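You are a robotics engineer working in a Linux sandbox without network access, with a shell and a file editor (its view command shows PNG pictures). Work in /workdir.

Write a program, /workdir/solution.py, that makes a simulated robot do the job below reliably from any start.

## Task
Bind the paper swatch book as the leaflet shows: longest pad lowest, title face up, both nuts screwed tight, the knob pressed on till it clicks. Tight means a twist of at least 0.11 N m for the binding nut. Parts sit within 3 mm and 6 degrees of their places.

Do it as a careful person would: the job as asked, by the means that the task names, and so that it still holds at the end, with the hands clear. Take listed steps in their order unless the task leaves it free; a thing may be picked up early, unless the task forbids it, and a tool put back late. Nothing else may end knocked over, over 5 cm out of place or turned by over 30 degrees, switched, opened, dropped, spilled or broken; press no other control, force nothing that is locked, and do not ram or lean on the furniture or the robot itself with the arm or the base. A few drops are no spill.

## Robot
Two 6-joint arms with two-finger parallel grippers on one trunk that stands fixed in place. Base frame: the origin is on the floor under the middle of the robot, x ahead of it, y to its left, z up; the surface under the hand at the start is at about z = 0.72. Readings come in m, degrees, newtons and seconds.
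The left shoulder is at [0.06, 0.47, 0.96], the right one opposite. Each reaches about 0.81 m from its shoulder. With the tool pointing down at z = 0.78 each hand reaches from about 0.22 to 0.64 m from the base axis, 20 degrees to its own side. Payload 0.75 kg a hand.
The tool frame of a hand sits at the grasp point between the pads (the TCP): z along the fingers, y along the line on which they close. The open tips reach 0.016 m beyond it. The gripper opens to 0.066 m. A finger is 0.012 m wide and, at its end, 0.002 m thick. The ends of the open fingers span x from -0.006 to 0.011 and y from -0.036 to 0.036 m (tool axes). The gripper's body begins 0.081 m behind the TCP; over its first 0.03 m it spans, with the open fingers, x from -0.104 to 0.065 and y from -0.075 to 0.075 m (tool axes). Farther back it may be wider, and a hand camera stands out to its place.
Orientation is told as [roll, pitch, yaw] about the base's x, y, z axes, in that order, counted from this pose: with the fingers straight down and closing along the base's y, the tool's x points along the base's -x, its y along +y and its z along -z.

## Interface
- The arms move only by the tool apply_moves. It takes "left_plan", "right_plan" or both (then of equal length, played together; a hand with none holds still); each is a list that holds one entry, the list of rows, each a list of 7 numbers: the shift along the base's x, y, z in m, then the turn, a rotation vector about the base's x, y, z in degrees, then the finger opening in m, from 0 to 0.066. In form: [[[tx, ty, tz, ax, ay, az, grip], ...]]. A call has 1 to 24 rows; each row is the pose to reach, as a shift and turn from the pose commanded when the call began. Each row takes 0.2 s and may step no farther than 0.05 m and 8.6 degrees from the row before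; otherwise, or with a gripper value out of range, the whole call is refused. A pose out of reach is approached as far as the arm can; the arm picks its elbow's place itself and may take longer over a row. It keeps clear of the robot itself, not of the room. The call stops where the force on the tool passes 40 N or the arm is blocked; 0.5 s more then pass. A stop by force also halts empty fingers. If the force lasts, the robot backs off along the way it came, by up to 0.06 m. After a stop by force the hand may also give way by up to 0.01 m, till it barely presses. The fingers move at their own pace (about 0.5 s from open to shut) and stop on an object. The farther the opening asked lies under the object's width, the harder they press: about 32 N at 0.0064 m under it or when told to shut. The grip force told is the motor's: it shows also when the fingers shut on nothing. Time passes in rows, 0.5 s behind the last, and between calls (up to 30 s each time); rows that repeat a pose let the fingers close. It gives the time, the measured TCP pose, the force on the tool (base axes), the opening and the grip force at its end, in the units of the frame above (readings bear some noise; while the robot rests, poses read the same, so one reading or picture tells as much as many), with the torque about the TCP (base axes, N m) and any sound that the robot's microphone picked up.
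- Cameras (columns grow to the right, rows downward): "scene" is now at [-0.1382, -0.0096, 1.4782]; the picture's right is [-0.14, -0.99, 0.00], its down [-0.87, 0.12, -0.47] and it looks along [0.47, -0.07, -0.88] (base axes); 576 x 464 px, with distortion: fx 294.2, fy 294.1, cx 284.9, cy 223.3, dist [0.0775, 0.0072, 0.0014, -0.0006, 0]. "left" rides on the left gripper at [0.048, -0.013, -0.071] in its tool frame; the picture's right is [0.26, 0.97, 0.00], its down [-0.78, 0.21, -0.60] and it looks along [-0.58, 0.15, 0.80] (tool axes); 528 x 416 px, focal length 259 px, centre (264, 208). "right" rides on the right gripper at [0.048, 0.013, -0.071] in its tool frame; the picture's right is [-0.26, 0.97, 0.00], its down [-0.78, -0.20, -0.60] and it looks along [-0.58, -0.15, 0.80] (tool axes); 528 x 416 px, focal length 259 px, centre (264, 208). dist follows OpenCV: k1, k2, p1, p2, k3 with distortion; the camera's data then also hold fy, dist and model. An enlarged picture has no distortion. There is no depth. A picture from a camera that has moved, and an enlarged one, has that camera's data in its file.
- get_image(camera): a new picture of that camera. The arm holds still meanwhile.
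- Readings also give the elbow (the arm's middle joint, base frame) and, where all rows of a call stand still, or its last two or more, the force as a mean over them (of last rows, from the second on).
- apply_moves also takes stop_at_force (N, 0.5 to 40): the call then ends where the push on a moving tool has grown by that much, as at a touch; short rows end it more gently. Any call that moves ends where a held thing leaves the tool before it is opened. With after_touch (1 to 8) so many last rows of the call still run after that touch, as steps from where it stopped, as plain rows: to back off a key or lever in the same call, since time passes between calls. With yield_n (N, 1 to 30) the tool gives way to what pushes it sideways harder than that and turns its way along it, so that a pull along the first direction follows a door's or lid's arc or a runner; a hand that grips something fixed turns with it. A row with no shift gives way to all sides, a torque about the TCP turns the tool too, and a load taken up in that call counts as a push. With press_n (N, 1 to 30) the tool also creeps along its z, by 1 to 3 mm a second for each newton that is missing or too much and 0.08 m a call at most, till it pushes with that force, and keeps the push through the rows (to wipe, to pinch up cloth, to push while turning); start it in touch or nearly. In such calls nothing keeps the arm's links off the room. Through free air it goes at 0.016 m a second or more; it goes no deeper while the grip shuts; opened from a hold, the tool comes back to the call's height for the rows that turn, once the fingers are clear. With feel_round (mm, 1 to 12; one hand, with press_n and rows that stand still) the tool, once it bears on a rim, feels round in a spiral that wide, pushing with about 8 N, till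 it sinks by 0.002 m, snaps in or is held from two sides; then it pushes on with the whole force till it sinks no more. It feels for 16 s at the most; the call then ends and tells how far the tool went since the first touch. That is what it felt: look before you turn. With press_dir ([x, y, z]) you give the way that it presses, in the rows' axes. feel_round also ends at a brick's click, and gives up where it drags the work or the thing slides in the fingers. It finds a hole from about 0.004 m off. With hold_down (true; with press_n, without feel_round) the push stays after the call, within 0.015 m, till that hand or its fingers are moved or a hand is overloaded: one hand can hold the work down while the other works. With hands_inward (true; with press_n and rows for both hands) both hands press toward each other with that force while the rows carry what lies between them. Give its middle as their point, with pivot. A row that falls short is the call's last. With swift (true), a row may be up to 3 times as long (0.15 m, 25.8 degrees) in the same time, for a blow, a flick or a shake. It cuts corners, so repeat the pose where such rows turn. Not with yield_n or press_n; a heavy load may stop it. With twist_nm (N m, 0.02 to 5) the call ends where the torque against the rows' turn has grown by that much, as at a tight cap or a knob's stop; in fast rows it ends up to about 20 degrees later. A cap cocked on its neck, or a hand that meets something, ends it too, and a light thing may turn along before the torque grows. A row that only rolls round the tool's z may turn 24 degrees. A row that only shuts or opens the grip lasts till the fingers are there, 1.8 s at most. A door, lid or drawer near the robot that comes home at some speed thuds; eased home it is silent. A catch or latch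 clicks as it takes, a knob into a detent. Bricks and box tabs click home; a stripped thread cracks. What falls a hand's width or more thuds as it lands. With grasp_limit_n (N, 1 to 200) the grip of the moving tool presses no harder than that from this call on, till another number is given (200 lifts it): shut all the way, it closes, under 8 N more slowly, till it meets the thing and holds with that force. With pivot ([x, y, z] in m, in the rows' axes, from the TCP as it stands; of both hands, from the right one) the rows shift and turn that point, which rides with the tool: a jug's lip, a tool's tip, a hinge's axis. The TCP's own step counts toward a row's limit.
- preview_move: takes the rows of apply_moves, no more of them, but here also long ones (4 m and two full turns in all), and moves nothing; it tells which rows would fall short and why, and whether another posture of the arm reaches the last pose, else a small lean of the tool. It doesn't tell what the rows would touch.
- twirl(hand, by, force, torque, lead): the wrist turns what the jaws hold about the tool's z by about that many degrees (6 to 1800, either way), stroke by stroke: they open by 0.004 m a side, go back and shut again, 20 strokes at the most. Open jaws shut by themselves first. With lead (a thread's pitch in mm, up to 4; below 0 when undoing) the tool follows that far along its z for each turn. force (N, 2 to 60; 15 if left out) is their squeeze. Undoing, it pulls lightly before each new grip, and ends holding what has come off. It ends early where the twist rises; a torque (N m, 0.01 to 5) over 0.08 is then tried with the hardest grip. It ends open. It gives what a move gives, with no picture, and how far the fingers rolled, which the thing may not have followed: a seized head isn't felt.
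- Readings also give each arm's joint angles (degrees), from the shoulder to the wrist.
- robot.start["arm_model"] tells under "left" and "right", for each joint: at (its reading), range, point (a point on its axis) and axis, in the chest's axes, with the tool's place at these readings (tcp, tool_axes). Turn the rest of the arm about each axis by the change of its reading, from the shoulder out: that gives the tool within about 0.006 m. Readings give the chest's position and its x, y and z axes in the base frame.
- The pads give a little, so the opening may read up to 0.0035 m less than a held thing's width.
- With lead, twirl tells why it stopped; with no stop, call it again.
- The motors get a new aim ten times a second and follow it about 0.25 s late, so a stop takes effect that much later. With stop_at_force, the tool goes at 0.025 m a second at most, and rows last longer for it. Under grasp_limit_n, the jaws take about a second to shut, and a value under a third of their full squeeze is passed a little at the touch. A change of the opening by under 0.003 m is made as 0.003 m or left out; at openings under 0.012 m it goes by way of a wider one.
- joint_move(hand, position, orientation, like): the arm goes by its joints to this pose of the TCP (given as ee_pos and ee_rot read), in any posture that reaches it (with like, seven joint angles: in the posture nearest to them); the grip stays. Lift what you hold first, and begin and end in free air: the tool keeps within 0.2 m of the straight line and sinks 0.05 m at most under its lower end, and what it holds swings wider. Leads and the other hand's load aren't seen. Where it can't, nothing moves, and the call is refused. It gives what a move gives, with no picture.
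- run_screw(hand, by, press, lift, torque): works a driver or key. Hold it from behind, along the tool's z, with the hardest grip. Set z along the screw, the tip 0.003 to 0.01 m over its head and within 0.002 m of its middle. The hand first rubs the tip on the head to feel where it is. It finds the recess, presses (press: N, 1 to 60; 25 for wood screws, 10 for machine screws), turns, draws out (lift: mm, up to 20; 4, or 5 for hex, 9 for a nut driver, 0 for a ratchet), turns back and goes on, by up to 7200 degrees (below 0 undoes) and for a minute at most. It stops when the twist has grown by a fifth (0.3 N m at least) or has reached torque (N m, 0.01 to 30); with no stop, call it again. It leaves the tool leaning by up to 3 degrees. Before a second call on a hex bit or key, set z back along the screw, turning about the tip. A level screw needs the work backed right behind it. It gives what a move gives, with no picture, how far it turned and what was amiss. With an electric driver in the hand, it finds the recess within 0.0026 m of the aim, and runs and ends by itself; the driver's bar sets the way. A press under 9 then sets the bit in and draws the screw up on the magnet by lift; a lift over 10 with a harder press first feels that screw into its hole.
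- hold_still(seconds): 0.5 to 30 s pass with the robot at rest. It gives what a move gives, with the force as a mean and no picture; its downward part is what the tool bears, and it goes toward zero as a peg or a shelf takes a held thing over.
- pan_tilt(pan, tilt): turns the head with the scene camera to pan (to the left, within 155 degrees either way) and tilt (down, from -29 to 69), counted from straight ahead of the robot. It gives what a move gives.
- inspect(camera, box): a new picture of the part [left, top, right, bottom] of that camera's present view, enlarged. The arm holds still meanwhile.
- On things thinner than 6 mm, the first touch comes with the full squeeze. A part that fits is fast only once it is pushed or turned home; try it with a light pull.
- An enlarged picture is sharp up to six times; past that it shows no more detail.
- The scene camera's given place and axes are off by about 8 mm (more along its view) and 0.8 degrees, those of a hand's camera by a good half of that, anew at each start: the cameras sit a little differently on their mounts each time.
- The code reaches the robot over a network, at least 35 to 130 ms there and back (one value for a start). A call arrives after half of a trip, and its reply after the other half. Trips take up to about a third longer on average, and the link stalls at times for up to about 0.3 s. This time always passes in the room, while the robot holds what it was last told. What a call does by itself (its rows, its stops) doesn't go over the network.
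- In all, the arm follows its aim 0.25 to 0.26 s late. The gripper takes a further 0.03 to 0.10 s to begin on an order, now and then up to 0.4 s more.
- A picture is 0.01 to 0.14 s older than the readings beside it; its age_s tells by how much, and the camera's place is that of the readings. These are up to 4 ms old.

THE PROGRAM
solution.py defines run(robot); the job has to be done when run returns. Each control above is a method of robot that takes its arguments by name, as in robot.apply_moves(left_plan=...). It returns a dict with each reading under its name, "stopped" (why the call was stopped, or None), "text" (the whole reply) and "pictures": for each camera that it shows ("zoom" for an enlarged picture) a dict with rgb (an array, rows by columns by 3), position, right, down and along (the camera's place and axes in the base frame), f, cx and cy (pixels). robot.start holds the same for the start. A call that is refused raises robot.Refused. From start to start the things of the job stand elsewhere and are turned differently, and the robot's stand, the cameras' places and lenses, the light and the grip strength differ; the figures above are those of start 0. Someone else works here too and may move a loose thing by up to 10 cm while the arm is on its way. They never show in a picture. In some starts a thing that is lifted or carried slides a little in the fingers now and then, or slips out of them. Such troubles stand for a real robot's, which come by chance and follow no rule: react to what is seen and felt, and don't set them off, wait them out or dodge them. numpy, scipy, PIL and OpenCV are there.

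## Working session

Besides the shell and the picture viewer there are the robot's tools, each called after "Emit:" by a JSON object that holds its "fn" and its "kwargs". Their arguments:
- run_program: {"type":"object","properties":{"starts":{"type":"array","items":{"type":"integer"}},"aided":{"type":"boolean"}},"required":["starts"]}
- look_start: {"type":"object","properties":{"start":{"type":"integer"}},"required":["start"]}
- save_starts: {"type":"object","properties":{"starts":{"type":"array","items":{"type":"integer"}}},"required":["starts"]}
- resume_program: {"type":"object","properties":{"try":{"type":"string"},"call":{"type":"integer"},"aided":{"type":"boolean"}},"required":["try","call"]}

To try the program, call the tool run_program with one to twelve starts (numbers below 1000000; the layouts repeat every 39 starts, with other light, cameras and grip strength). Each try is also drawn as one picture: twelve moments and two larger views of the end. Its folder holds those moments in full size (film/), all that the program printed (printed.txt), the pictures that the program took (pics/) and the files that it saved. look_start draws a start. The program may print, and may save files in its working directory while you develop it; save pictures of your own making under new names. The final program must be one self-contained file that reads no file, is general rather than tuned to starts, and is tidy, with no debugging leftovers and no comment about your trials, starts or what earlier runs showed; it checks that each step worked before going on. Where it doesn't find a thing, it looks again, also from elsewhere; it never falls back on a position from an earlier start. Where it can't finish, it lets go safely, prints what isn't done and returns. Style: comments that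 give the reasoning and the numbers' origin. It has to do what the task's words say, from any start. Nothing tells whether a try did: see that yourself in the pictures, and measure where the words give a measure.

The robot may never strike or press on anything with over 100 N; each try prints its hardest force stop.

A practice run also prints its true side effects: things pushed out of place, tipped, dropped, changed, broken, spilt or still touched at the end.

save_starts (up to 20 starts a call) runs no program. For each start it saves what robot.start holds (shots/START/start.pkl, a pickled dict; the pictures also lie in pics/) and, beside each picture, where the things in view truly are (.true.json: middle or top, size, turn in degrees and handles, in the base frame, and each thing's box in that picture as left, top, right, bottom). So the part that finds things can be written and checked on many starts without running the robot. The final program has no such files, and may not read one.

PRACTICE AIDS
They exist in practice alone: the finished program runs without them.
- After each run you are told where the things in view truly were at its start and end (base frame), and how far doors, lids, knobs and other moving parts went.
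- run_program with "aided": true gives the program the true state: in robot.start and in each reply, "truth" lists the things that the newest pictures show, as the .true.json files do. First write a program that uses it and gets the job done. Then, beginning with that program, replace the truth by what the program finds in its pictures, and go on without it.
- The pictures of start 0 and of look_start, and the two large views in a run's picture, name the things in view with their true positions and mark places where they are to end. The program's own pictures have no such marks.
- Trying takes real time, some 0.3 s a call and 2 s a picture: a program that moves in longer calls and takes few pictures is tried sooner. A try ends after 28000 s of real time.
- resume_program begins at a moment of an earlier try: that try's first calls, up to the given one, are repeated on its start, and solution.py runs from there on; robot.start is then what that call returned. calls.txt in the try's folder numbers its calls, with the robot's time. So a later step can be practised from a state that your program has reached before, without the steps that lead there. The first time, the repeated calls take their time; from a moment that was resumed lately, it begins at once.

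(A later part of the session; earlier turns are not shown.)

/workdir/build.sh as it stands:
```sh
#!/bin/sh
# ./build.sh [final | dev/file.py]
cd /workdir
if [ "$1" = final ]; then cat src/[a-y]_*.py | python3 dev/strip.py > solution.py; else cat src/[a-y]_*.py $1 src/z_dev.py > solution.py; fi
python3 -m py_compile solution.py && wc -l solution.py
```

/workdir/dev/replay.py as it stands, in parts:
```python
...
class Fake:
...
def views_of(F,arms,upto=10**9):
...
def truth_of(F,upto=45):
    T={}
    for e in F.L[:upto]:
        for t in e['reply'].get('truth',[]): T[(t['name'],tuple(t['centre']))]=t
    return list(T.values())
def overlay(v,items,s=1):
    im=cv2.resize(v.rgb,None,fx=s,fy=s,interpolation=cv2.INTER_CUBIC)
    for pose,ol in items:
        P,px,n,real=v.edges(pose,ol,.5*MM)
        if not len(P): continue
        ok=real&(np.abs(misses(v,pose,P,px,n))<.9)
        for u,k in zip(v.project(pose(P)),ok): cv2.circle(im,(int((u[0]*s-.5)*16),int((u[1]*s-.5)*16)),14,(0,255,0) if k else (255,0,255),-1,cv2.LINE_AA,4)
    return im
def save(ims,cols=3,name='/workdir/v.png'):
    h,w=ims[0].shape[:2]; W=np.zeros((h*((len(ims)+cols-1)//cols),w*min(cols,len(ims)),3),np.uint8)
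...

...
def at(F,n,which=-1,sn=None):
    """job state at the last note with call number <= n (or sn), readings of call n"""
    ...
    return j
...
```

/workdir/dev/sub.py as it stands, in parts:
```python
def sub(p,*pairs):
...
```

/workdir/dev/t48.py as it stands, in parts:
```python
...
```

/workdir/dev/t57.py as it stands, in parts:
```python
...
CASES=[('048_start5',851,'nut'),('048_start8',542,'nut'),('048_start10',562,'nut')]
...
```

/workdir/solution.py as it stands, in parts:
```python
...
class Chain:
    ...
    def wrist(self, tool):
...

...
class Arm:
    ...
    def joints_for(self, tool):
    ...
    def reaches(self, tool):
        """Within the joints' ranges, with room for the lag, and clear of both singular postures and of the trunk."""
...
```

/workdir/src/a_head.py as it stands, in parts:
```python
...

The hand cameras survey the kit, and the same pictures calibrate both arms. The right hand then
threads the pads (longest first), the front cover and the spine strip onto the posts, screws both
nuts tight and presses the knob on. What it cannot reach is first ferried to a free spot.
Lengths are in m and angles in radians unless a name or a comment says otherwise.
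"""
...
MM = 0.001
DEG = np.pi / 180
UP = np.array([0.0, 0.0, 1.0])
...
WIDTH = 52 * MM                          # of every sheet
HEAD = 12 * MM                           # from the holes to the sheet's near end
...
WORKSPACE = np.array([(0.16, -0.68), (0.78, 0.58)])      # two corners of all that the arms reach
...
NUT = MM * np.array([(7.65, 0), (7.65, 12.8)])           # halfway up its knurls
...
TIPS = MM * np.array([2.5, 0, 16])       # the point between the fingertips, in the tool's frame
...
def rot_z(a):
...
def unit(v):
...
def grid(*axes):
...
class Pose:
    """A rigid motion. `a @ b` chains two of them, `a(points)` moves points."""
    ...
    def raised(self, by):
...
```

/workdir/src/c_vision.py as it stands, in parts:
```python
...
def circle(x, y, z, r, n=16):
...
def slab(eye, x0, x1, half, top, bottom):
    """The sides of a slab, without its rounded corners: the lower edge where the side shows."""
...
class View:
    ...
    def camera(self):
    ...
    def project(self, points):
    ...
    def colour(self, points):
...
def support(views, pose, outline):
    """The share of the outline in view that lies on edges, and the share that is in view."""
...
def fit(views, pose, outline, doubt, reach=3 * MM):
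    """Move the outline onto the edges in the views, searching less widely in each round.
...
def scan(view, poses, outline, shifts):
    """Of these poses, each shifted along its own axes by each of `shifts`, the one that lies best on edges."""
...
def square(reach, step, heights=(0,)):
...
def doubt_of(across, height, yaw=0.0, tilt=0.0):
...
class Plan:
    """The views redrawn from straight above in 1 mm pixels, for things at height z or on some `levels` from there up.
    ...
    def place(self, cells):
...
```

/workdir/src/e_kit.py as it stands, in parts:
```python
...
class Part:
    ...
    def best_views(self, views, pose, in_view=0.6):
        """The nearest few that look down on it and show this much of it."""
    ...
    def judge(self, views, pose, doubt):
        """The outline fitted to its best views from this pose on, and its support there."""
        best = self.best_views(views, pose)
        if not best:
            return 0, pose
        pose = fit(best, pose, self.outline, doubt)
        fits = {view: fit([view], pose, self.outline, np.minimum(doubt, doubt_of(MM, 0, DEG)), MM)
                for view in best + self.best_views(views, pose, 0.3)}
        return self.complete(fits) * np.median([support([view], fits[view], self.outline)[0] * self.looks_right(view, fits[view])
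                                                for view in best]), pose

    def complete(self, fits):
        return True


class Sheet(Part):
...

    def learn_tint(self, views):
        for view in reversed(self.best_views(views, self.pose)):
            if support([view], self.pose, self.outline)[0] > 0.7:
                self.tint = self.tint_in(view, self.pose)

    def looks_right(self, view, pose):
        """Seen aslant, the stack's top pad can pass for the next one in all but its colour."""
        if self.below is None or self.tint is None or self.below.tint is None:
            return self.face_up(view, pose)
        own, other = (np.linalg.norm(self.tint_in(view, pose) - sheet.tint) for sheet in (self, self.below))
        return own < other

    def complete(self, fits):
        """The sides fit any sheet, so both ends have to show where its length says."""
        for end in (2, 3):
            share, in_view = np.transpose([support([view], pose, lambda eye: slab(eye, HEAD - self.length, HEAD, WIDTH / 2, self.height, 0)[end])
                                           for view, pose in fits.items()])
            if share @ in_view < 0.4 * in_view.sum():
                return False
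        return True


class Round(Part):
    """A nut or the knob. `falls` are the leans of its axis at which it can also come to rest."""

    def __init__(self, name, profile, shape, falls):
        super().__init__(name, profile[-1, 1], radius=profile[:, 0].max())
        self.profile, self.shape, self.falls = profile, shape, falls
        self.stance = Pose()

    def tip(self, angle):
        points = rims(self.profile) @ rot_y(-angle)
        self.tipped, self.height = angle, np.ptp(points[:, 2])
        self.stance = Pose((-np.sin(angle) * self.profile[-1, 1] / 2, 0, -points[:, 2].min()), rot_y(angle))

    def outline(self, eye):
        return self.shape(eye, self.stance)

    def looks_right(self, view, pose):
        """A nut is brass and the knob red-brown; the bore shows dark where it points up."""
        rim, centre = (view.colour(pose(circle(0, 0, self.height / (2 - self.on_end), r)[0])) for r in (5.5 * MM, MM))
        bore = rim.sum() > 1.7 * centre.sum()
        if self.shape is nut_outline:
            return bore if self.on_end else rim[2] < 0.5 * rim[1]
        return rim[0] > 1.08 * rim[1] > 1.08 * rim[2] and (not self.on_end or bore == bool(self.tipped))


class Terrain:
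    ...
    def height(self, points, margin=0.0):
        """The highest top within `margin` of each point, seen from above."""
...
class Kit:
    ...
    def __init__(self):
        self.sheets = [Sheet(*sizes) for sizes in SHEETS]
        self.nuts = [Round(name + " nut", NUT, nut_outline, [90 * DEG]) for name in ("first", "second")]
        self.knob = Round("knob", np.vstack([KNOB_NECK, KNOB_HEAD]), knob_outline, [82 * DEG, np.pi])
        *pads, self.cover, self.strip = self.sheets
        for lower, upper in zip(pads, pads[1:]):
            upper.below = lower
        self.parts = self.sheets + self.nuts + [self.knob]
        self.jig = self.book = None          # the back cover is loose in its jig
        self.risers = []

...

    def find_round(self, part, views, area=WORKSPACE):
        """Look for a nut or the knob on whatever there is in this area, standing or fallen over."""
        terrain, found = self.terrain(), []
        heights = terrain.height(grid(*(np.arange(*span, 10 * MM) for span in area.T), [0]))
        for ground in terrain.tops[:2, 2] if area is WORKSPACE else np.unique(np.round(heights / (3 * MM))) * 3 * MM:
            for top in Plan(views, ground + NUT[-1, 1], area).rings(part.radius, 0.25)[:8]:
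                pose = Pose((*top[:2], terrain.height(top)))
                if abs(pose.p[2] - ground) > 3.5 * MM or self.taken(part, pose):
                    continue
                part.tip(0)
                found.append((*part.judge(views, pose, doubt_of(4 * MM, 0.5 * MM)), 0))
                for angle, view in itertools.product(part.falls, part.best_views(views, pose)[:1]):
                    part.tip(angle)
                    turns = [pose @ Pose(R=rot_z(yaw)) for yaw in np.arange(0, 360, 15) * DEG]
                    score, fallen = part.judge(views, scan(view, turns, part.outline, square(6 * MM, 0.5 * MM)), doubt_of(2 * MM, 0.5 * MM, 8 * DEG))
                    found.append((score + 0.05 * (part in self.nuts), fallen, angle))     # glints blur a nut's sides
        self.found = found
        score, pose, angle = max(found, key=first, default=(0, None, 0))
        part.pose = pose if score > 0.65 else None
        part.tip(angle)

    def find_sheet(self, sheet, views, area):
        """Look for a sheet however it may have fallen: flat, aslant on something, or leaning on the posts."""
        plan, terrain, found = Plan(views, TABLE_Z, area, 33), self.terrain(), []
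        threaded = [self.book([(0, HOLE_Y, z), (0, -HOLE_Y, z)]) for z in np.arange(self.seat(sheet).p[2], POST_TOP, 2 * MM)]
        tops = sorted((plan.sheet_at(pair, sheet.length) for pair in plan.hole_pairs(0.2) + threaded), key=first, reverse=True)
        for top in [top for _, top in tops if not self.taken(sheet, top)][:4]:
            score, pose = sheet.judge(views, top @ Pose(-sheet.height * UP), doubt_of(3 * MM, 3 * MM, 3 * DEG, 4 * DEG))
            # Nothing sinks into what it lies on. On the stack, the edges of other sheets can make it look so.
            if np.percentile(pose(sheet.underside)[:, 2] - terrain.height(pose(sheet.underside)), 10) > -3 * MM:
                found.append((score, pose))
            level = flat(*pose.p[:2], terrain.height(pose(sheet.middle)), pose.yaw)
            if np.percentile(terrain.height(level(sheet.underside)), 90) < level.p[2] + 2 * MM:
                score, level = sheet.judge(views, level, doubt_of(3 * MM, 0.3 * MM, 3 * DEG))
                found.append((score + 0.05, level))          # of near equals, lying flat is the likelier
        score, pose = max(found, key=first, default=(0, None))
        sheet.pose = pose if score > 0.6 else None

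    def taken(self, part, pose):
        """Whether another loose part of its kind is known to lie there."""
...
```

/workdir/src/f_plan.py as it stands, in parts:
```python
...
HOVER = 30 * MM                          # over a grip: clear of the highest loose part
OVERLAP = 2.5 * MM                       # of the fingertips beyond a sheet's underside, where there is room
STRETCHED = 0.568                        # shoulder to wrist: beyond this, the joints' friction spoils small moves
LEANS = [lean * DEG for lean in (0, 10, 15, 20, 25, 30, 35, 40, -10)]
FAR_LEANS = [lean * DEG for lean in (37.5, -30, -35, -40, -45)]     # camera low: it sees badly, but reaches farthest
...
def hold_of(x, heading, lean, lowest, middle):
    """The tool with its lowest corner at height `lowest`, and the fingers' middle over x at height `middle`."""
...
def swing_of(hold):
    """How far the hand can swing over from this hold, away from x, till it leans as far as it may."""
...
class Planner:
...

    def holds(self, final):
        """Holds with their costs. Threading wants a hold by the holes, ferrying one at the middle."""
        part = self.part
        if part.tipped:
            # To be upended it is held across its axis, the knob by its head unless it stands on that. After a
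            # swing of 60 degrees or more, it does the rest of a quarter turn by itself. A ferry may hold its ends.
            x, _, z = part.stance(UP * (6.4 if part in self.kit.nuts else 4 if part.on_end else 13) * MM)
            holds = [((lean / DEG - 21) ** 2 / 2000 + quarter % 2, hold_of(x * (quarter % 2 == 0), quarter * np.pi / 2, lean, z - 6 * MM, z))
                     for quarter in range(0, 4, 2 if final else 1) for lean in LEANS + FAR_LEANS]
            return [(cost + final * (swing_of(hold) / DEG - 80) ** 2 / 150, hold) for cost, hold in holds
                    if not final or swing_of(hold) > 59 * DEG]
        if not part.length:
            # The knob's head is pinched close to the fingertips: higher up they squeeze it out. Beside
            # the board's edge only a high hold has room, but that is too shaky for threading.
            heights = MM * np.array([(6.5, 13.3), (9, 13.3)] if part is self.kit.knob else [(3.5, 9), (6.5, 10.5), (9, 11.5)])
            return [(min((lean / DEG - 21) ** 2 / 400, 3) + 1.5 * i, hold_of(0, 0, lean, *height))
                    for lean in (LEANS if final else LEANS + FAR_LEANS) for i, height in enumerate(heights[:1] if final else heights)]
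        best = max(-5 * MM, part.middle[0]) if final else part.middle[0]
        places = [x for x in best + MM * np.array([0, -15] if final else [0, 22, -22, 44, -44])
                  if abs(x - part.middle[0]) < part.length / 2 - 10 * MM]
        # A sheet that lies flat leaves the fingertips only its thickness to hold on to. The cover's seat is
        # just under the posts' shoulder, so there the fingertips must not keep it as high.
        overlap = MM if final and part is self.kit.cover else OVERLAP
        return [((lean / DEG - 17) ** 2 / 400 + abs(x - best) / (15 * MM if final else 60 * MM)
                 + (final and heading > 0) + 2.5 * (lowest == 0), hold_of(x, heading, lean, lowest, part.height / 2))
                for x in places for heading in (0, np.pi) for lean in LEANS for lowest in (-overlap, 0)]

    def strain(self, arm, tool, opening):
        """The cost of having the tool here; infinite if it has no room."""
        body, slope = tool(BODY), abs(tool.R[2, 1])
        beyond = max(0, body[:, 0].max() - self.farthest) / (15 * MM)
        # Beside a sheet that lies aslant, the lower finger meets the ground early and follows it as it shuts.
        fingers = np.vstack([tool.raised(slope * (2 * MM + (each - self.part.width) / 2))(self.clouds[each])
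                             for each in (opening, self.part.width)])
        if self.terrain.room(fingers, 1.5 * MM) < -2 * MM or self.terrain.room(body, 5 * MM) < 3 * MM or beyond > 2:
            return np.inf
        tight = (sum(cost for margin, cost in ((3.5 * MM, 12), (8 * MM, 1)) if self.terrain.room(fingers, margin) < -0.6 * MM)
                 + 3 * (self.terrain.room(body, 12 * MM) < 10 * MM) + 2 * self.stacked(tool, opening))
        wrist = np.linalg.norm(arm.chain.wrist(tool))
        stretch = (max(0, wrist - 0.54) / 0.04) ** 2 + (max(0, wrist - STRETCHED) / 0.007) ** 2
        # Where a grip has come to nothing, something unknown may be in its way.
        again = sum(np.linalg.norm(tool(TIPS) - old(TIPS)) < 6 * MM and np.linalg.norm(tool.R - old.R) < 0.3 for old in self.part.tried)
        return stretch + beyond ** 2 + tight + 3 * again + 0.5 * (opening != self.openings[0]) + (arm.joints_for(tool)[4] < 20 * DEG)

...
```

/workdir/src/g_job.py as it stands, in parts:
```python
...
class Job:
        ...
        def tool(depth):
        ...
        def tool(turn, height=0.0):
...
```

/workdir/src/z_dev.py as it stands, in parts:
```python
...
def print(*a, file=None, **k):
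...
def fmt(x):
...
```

```bash
cd /workdir; pkill -f t48.py; python3 - <<'E'
s=open('/workdir/src/e_kit.py').read()
a=s.index('    def find_round'); b=s.index('    def find_sheet(self')
s=s[:a]+'''    def find_round(self, part, views, area=WORKSPACE):
        """Look for a nut or the knob on whatever there is in this area: standing, or else fallen over."""
        terrain, places, found = self.terrain(), [], [(0, None, 0)]
        heights = terrain.height(grid(*(np.arange(*span, 10 * MM) for span in area.T), [0]))
        for ground in terrain.tops[:2, 2] if area is WORKSPACE else np.unique(np.round(heights / (3 * MM))) * 3 * MM:
            rings = [Pose((*top[:2], terrain.height(top))) for top in Plan(views, ground + NUT[-1, 1], area).rings(part.radius, 0.25)[:8]]
            places += [pose for pose in rings if abs(pose.p[2] - ground) < 3.5 * MM and not self.taken(part, pose)]
        for angle in part.rests:
            if max(found, key=first)[0] < 0.8:
                part.tip(angle)
                found += [(*part.try_at(views, pose), angle) for pose in places]
        score, pose, angle = max(found, key=first)
        part.pose = pose if score > 0.65 else None
        part.tip(angle)

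'''+s[b:]
open('/workdir/src/e_kit.py','w').write(s)
exec(open('/workdir/dev/sub.py').read())
sub('e_kit.py',
('''    """A nut or the knob. `falls` are the leans of its axis at which it can also come to rest."""

    def __init__(self, name, profile, shape, falls):''','''    """A nut or the knob. `rests` are the leans of its axis at which it can lie still."""

    def __init__(self, name, profile, shape, rests):'''),
("self.profile, self.shape, self.falls = profile, shape, falls","self.profile, self.shape, self.rests = profile, shape, rests"),
("nut_outline, [90 * DEG])","nut_outline, (0, 90 * DEG))"),
("knob_outline, [82 * DEG, np.pi])","knob_outline, (0, 82 * DEG, 180 * DEG))"),
('''    def looks_right(self, view, pose):
        """A nut is brass''','''    def try_at(self, views, pose):
        """Its score and pose near this place. On its side it may point any way, and glints blur a nut's outline."""
        best = self.best_views(views, pose)
        if self.on_end or not best:
            return self.judge(views, pose, doubt_of(4 * MM, 0.5 * MM))
        turns = [pose @ Pose(R=rot_z(yaw)) for yaw in np.arange(0, 360, 15) * DEG]
        score, pose = self.judge(views, scan(best[0], turns, self.outline, square(6 * MM, 0.5 * MM)), doubt_of(2 * MM, 0.5 * MM, 8 * DEG))
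        return score + 0.05 * (self.shape is nut_outline), pose

    def looks_right(self, view, pose):
        """A nut is brass'''),
)
E
python3 - <<'E'
s=open('/workdir/dev/t57.py').read()
import re
s=re.sub(r"(?m)^CASES=.*","CASES=[('048_start4',971,'knob'),('048_start5',851,'nut'),('048_start8',542,'nut'),('048_start10',562,'nut'),('048_start12',1034,'knob'),('044_start19',1075,'knob')]",s)
s=re.sub(r"(?m)^        print\('  ',n1.*","        print('  ',n1,cnt,'%.0fs'%(time.time()-t0),fmt(part),fmt(part.pose),flush=True)",s)
open('/workdir/dev/t57.py','w').write(s)
E
(timeout 570 python3 dev/t48.py 047_start30 047_start32 047_start34 047_start35 047_start38 048_start7 048_start8 048_start9 048_start10 048_start12 > /tmp/a.txt 2>&1 &) ; python3 dev/t57.py 3 | grep -v '^      '; cat dev/t45.py | head -30; sleep 200; cat /tmp/a.txt
```

```text
048_start4 [322. -63. 743.] 82 None
   982 3 9s knob@82 [317.3 -61.5 737.1|0.0 -0.0 62.1]
   988 6 15s knob@82 [317.3 -61.4 737.0|0.0 -0.0 63.3]
   994 3 8s knob@82 [317.6 -61.2 736.3|0.0 -0.0 63.0]
048_start5 [505. -11. 737.] 90 None
   863 3 6s first @90 [499.4 -8.5 730.8|0.0 -0.0 149.8]
   869 6 9s first @90 [499.8 -8.0 730.4|0.0 0.0 150.5]
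   875 3 6s first @90 [499.4 -8.2 729.6|-0.0 -0.0 150.7]
048_start8 [442.  -9. 737.] 90 None
   553 3 5s first @90 [443.4 -11.2 734.1|0.0 0.0 -84.0]
   559 6 4s first @90 [443.5 -11.2 733.8|-0.0 0.0 97.8]
   565 3 5s first @90 [444.2 -11.5 733.7|0.0 0.0 -86.6]
048_start10 [ 458. -108.  737.] 90 None
   574 3 5s first @90 [460.5 -107.9 732.1|-0.0 0.0 -92.2]
   580 6 7s first @90 [460.3 -107.8 732.0|-0.0 0.0 -89.2]
   586 3 7s first @90 [451.4 -106.8 730.6|-0.0 0.0 -93.5]
048_start12 [511. -51. 737.] 80 None
   1045 3 6s knob@82 [514.5 -49.5 729.7|-0.0 -0.0 -33.5]
   1051 6 7s knob@82 [514.1 -49.5 728.5|-0.0 -0.0 -33.8]
   1057 3 3s knob@82 [514.0 -49.5 728.9|-0.0 -0.0 -32.9]
044_start19 [ 300. -129.  737.] 180 None
   1084 3 9s knob@180 [300.4 -129.1 731.1|-0.0 -0.0 -0.0]
   1090 6 14s knob@180 [300.3 -129.2 731.2|-0.0 -0.0 -0.0]
   1096 3 8s knob@180 [299.7 -129.5 728.8|-0.0 -0.0 -0.0]
exec(open('/workdir/dev/replay.py').read())
import os
for d in sys.argv[1:]:
    F=Fake(d); N=F.L[0]['notes']; b=F.L[0]['base']; out=[]
    for i,(n,tag,s) in enumerate(N):
        if tag!='held': continue
        j=Job(F); restore(j,N[i-1][2])
        r=[e['reply'] for e in F.L[:n-b+1] if 'left_ee_pos' in e['reply']][-1]
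        for a in j.arms: a.take_readings(r)
        k=s['arms'][s['active']]['part']; part=j.kit.parts[k]
        if part.length: continue
        v=view_at(F,j,n); a=v.arm
        held0=up(s['arms'][s['active']]['held'])
        exp=a.tool@held0
        doubt=np.array([3 * MM, 0.7 * MM, 0.1 * MM, 0, 0, 0])
        old=best_fit([v],[exp@Pose((sl*MM,0,0)) for sl in (0,-5,5)],part.outline,doubt)
        res=[]
        for off in ((0,0),(2,.7),(-2,-.7),(4,0),(-4,0)):
            e=exp@Pose((off[0]*MM,off[1]*MM,0))
            st=scan(v,[e],part.outline,MM*grid(np.arange(-7,7.1,.25),np.arange(-2,2.1,.25),[0]))
            res.append(best_fit([v],[st,e],part.outline,doubt,MM))
        dd=np.array([(exp.inv()@p).p/MM for _,p in res])
        out.append('%d %s %.2f>%.2f(%.2f) d%.1f,%.1f sp%.1f'%(n,part.name[0],old[0],res[0][0],min(r[0] for r in res),*dd[0][:2],np.ptp(dd[:,:2],axis=0).max()))
    print(d,' | '.join(out))
047_start30 ['3', '3', 'None'] 0 [0, 0, 82] 0 64s
047_start32 ['8', '6', '6'] 0 [0, 0, 0] 0 67s
047_start34 ['6', '5', '6'] 0 [0, 0, 0] 0 57s
047_start35 ['4', '3', '4'] 0 [0, 0, 0] 0 62s
047_start38 ['3', '3', '1'] 0 [0, 0, 0] 0 67s
```

```bash
cd /workdir; cat /tmp/a.txt; cat > dev/t62.py <<'E'
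exec(open('/workdir/dev/replay.py').read())
d=sys.argv[1]; F=Fake(d); F.L=F.L[:60]; N=F.L[0]['notes']; j=at(F,N[0][0],0); k=j.kit; print(N[0][:2],fmt(k.knob.pose))
V=views_of(F,{a.name:a for a in j.arms},45); T=[t for t in truth_of(F,46) if 'knob' in t['name']]; print([t['centre'] for t in T])
p=k.knob; pose=Pose((*T[0]['centre'][:2],T[0]['centre'][2]-.0085+k.jig.p[2]-.729)) if not p.pose else p.pose
print(p.judge(V,pose,doubt_of(4*MM,.5*MM))[0]); ims=[]
for v in V:
    if unit(v.camera.p-pose.p)[2]>.45 and support([v],pose,p.outline)[1]>.2:
        own=fit([v],pose,p.outline,doubt_of(2*MM,0),2*MM); print(v.n,'%.2f'%unit(v.camera.p-pose.p)[2],np.array(support([v],own,p.outline)),p.looks_right(v,own),[v.colour(own(circle(0,0,p.height,r)[0])) for r in (5.5*MM,MM)])
        u=np.clip(np.int32(v.project(own.p)),30,v.size-30)*4; ims.append(overlay(v,[(own,p.outline)],4)[u[1]-120:u[1]+120,u[0]-120:u[0]+120])
save(ims,4)
E
python3 dev/t62.py 047_start30
```

```text
047_start30 ['3', '3', 'None'] 0 [0, 0, 82] 0 64s
047_start32 ['8', '6', '6'] 0 [0, 0, 0] 0 67s
047_start34 ['6', '5', '6'] 0 [0, 0, 0] 0 57s
047_start35 ['4', '3', '4'] 0 [0, 0, 0] 0 62s
047_start38 ['3', '3', '1'] 0 [0, 0, 0] 0 67s
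048_start7 ['7', '9', '6'] 0 [0, 0, 0] 0 64s
048_start8 ['7', '4', '6'] 0 [0, 0, 0] 0 64s
(52, 'search') None
[[0.599, -0.519, 0.728]]
0
25 0.57 [1.   0.22] True [array([168.5, 151.5, 136.5]), array([171. , 153.5, 138. ])]
39 0.87 [1.   0.66] True [array([99. , 72.5, 56.5]), array([94.5, 70.5, 55.5])]
```

View /workdir/v.png

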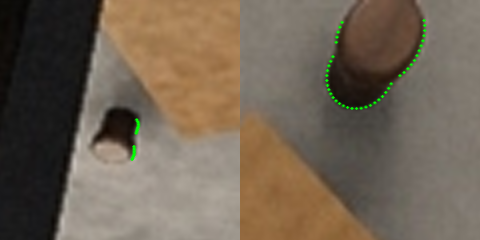

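```bash
cd /workdir; pkill -f t48.py; python3 - <<'E'
exec(open('/workdir/dev/sub.py').read())
sub('a_head.py',('''The hand cameras survey the kit, and the same pictures calibrate both arms. The right hand then
threads the pads (longest first), the front cover and the spine strip onto the posts, screws both
nuts tight and presses the knob on. What it cannot reach is first ferried to a free spot.
''','''The hand cameras survey the kit, and the same pictures calibrate both arms. Whichever hand is best
placed then threads the pads (longest first), the front cover and the spine strip onto the posts,
screws both nuts tight and presses the knob on. A part that no single grip can bring to its seat is
first ferried to a free spot; one that has been moved or has fallen is looked for and taken anew.
'''))
E
./build.sh final; python3 - <<'E'
import ast,re,collections
s=open('/workdir/solution.py').read(); t=ast.parse(s)
words=collections.Counter(re.findall(r'[A-Za-z_]\w*',s))
names=set()
for n in ast.walk(t):
    if isinstance(n,(ast.FunctionDef,ast.ClassDef)): names.add(n.name)
    elif isinstance(n,ast.Name) and isinstance(n.ctx,ast.Store): names.add(n.id)
    elif isinstance(n,ast.Attribute) and isinstance(n.ctx,ast.Store): names.add(n.attr)
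    elif isinstance(n,ast.alias): names.add(n.asname or n.name)
    elif isinstance(n,ast.arg): names.add(n.arg)
print('once:',sorted(n for n in names if words[n]==1))
for i,l in enumerate(s.split('\n'),1):
    if len(l)>130: print(i,len(l),l.strip()[:170])
print(collections.Counter(min(len(l)//10*10,130) for l in s.split('\n') if len(l)>110))
E
grep -n "note(\|truth\|open(\|pickle" solution.py
```

```text
1766 solution.py
once: ['__call__', '__matmul__']
54 131 FINGER = MM * np.array([(0, 5.1, 2), (4, 6, 2.1), (14, 8.2, 6.1), (50, 20.5, 20.5), (62, 29, 21)])   # depth, half width, thickness
152 133 return TIPS + [(x * h, side * (opening / 2 + y), -d) for d, h, t in zip(depths, half, thick) for x in (-1, 0, 1) for y in (0, t)]
696 131 places = np.float32(self.place(np.dstack([*np.mgrid[:self.shape[0], :self.shape[1]], np.full(self.shape[:2], level)])))
745 134 turns = np.c_[x, y, np.cross(x, y)] @ Rotation.from_euler("YZ", grid(pitches, np.r_[-4:5, 176:185]), degrees=True).as_matrix()
876 135 views = [view for view in views if unit(view.camera.p - pose.p)[2] > 0.55 and support([view], pose, self.outline)[1] > in_view]
925 145 share, in_view = np.transpose([support([view], pose, lambda eye: slab(eye, HEAD - self.length, HEAD, WIDTH / 2, self.height, 0)[end])
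954 138 score, pose = self.judge(views, scan(best[0], turns, self.outline, square(6 * MM, 0.5 * MM)), doubt_of(2 * MM, 0.5 * MM, 8 * DEG))
1054 138 rings = [Pose((*top[:2], terrain.height(top))) for top in Plan(views, ground + NUT[-1, 1], area).rings(part.radius, 0.25)[:8]]
1150 141 holds = [((lean / DEG - 21) ** 2 / 2000 + quarter % 2, hold_of(x * (quarter % 2 == 0), quarter * np.pi / 2, lean, z - 6 * MM, z))
1159 134 for lean in (LEANS if final else LEANS + FAR_LEANS) for i, height in enumerate(heights[:1] if final else heights)]
1184 136 again = sum(np.linalg.norm(tool(TIPS) - old(TIPS)) < 6 * MM and np.linalg.norm(tool.R - old.R) < 0.3 for old in self.part.tried)
1185 133 return stretch + beyond ** 2 + tight + 3 * again + 0.5 * (opening != self.openings[0]) + (arm.joints_for(tool)[4] < 20 * DEG)
1270 131 return (arm.reaches(tool) and arm.reaches(tool.raised(HOVER)) and np.linalg.norm(arm.chain.wrist(tool)) < STRETCHED
1303 131 PECKS = 0.7 * MM * np.array([(0, 0), (0, 0), (-1, 0), (0, 0), (0, -1), (0, 1), (1, 0), (-1, -1), (-1, 1), (1, -1), (1, 1), (0, 0)])
1431 134 poses = [kit.book @ flat(0, 0, z * MM, yaw * DEG) for z, yaw in grid((-1.5, 0, 1.5), (-0.7, 0, 0.7)) if both or z == yaw == 0]
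Counter({110: 59, 120: 27, 130: 16})
```

```bash
cd /workdir; python3 - <<'E'
exec(open('/workdir/dev/sub.py').read())
sub('a_head.py',
('''FINGER = MM * np.array([(0, 5.1, 2), (4, 6, 2.1), (14, 8.2, 6.1), (50, 20.5, 20.5), (62, 29, 21)])   # depth, half width, thickness
''','''# A finger's cross-sections as (depth behind its tip, half width, thickness).
FINGER = MM * np.array([(0, 5.1, 2), (4, 6, 2.1), (14, 8.2, 6.1), (50, 20.5, 20.5), (62, 29, 21)])
'''),
('''for d, h, t in zip(depths, half, thick) for x in''','''for d, h, t in zip(depths, half, thick)
                   for x in'''))
sub('c_vision.py',
('''            places = np.float32(self.place(np.dstack([*np.mgrid[:self.shape[0], :self.shape[1]], np.full(self.shape[:2], level)])))
''','''            cells = np.dstack([*np.mgrid[:self.shape[0], :self.shape[1]], np.full(self.shape[:2], level)])
            places = np.float32(self.place(cells))
'''),
('''        turns = np.c_[x, y, np.cross(x, y)] @ Rotation.from_euler("YZ", grid(pitches, np.r_[-4:5, 176:185]), degrees=True).as_matrix()
''','''        turns = Rotation.from_euler("YZ", grid(pitches, np.r_[-4:5, 176:185]), degrees=True).as_matrix()
        turns = np.c_[x, y, np.cross(x, y)] @ turns
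'''))
sub('e_kit.py',
('''> 0.55 and support([view], pose, self.outline)[1] > in_view]''','''> 0.55
                 and support([view], pose, self.outline)[1] > in_view]'''),
('''        for end in (2, 3):
            share, in_view = np.transpose([support([view], pose, lambda eye: slab(eye, HEAD - self.length, HEAD, WIDTH / 2, self.height, 0)[end])
                                           for view, pose in fits.items()])
''','''        for end in (2, 3):
            def edge(eye):
                return slab(eye, HEAD - self.length, HEAD, WIDTH / 2, self.height, 0)[end]

            share, in_view = np.transpose([support([view], pose, edge) for view, pose in fits.items()])
'''),
('''        score, pose = self.judge(views, scan(best[0], turns, self.outline, square(6 * MM, 0.5 * MM)), doubt_of(2 * MM, 0.5 * MM, 8 * DEG))
''','''        pose = scan(best[0], turns, self.outline, square(6 * MM, 0.5 * MM))
        score, pose = self.judge(views, pose, doubt_of(2 * MM, 0.5 * MM, 8 * DEG))
'''),
('''            rings = [Pose((*top[:2], terrain.height(top))) for top in Plan(views, ground + NUT[-1, 1], area).rings(part.radius, 0.25)[:8]]
            places += [pose for pose in rings if abs(pose.p[2] - ground) < 3.5 * MM and not self.taken(part, pose)]
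''','''            for top in Plan(views, ground + NUT[-1, 1], area).rings(part.radius, 0.25)[:8]:
                pose = Pose((*top[:2], terrain.height(top)))
                if abs(pose.p[2] - ground) < 3.5 * MM and not self.taken(part, pose):
                    places.append(pose)
'''),
('''        return self.complete(fits) * np.median([support([view], fits[view], self.outline)[0] * self.looks_right(view, fits[view])
                                                for view in best]), pose
''','''        shares = [support([view], fits[view], self.outline)[0] * self.looks_right(view, fits[view]) for view in best]
        return np.median(shares) * self.complete(fits), pose
'''),
('''    def complete(self, fits):
        return True
''','''    def complete(self, fits):
        """Whether the edges that set it apart from its like are there, in these views and poses."""
        return True
'''),
('''    def learn_tint(self, views):
''','''    def learn_tint(self, views):
        """From the nearest view that shows it in its place: it may have been moved between two of them."""
'''),
('''    def tip(self, angle):
''','''    def tip(self, angle):
        """From now on it counts as resting on its lowest point, with its axis leaning by this angle."""
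'''),
)
s=open('/workdir/src/f_plan.py').read()
a=s.index('    def holds(self, final):'); b=s.index('    def strain(')
s=s[:a]+'''    def holds(self, final):
        """Holds with their costs, for the final move or for a ferry."""
        return (self.sheet_holds if self.part.length else self.fallen_holds if self.part.tipped else self.round_holds)(final)

    def sheet_holds(self, final):
        """Threading wants a hold by the holes, ferrying one at the middle."""
        part = self.part
        best = max(-5 * MM, part.middle[0]) if final else part.middle[0]
        places = [x for x in best + MM * np.array([0, -15] if final else [0, 22, -22, 44, -44])
                  if abs(x - part.middle[0]) < part.length / 2 - 10 * MM]
        # A sheet that lies flat leaves the fingertips only its thickness to hold on to. The cover's seat is
        # just under the posts' shoulder, so there the fingertips must not keep it as high.
        overlap = MM if final and part is self.kit.cover else OVERLAP
        return [((lean / DEG - 17) ** 2 / 400 + abs(x - best) / (15 * MM if final else 60 * MM)
                 + (final and heading > 0) + 2.5 * (lowest == 0), hold_of(x, heading, lean, lowest, part.height / 2))
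                for x in places for heading in (0, np.pi) for lean in LEANS for lowest in (-overlap, 0)]

    def round_holds(self, final):
        """The knob's head is pinched close to the fingertips: higher up they squeeze it out.

        Beside the board's edge only a high hold has room, but that is too shaky for threading.
        """
        heights = [(6.5, 13.3), (9, 13.3)] if self.part is self.kit.knob else [(3.5, 9), (6.5, 10.5), (9, 11.5)]
        leans, heights = (LEANS, heights[:1]) if final else (LEANS + FAR_LEANS, heights)
        return [(min((lean / DEG - 21) ** 2 / 400, 3) + 1.5 * i, hold_of(0, 0, lean, lowest * MM, middle * MM))
                for lean in leans for i, (lowest, middle) in enumerate(heights)]

    def fallen_holds(self, final):
        """To be upended it is held across its axis, the knob by its head unless it stands on that.

        After a swing of 60 degrees, it does the rest of a quarter turn by itself. A ferry may also hold its ends.
        """
        part, leans = self.part, LEANS + FAR_LEANS
        x, _, z = part.stance(UP * (6.4 if part in self.kit.nuts else 4 if part.on_end else 13) * MM)
        across, ends = ([((lean / DEG - 21) ** 2 / 2000 + extra, hold_of(at, heading + turn, lean, z - 6 * MM, z))
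                         for heading in (0, np.pi) for lean in leans] for extra, at, turn in ((0, x, 0), (1, 0, np.pi / 2)))
        if not final:
            return across + ends
        return [(cost + (swing_of(hold) / DEG - 80) ** 2 / 150, hold) for cost, hold in across if swing_of(hold) > 59 * DEG]

'''+s[b:]
open('/workdir/src/f_plan.py','w').write(s)
sub('f_plan.py',
('''        again = sum(np.linalg.norm(tool(TIPS) - old(TIPS)) < 6 * MM and np.linalg.norm(tool.R - old.R) < 0.3 for old in self.part.tried)
        return stretch + beyond ** 2 + tight + 3 * again + 0.5 * (opening != self.openings[0]) + (arm.joints_for(tool)[4] < 20 * DEG)
''','''        again = sum(np.linalg.norm(tool(TIPS) - old(TIPS)) < 6 * MM and np.linalg.norm(tool.R - old.R) < 0.3
                    for old in self.part.tried)
        return (stretch + beyond ** 2 + tight + 3 * again
                + 0.5 * (opening != self.openings[0]) + (arm.joints_for(tool)[4] < 20 * DEG))
'''),
('''arm.reaches(tool.raised(HOVER)) and np.linalg.norm(arm.chain.wrist(tool)) < STRETCHED
''','''arm.reaches(tool.raised(HOVER))
                        and np.linalg.norm(arm.chain.wrist(tool)) < STRETCHED
'''))
sub('g_job.py',
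('''(1, 0), (-1, -1), (-1, 1),''','''(1, 0),
                             (-1, -1), (-1, 1),'''),
('''for z, yaw in grid((-1.5, 0, 1.5), (-0.7, 0, 0.7)) if both or z == yaw == 0]''','''for z, yaw in grid((-1.5, 0, 1.5), (-0.7, 0, 0.7))
                 if both or z == yaw == 0]'''))
E
python3 dev/t58.py | cut -c1-130 | head -13; ./build.sh final; cp -r src src_final1; cp solution.py dev/final1.py
```

```text
048_start4 knob@82 l(317,-61,737 y62|x2 h180 l40 lo3.1 o32 c13.0) swing 85 0s
     knob l(326,-10,731 y-135|x2 h180 l-42 lo6.9 o32 c0.0) 0s
048_start5 first @90 l(499,-8,730 y151|x-2 h180 l35 lo1.6 o29 c0.0) swing 80 0s
     first @10 l(493,-11,730 y-82|x3 h180 l-45 lo1.4 o29 c0.0) 0s
048_start8 first @90 l(443,-11,734 y96|x-2 h180 l35 lo1.6 o29 c0.0) swing 80 0s
     first @10 l(431,7,732 y-105|x3 h180 l-45 lo1.4 o29 c0.0) 0s
048_start10 first @90 r(460,-108,732 y-92|x-1 h180 l15 lo1.7 o29 c0.0) swing 60 0s
     first @30 r(451,-112,731 y-38|x3 h180 l-45 lo2.3 o29 c0.0) 0s
048_start12 no way found to bring the knob to its place
044_start19 knob@180 l(300,-129,731 y90|x-2 h180 l35 lo7.0 o32 c0.0) swing 80 0s
     knob@100 l(307,-133,732 y-90|x-2 h180 l-45 lo4.4 o32 c0.0) 0s
r(495,-78,731 y120|x1 h0 l35 lo6.5 o22 c3.1) r(282,11,731 y98|x1 h0 l35 lo6.5 o29 c0.0) False
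r(495,-78,731 y-68|x-0 h0 l-45 lo6.5 o22 c1.7) r(285,-421,731 y-98|x-0 h0 l-45 lo6.5 o29 c0.0) False
1797 solution.py
```

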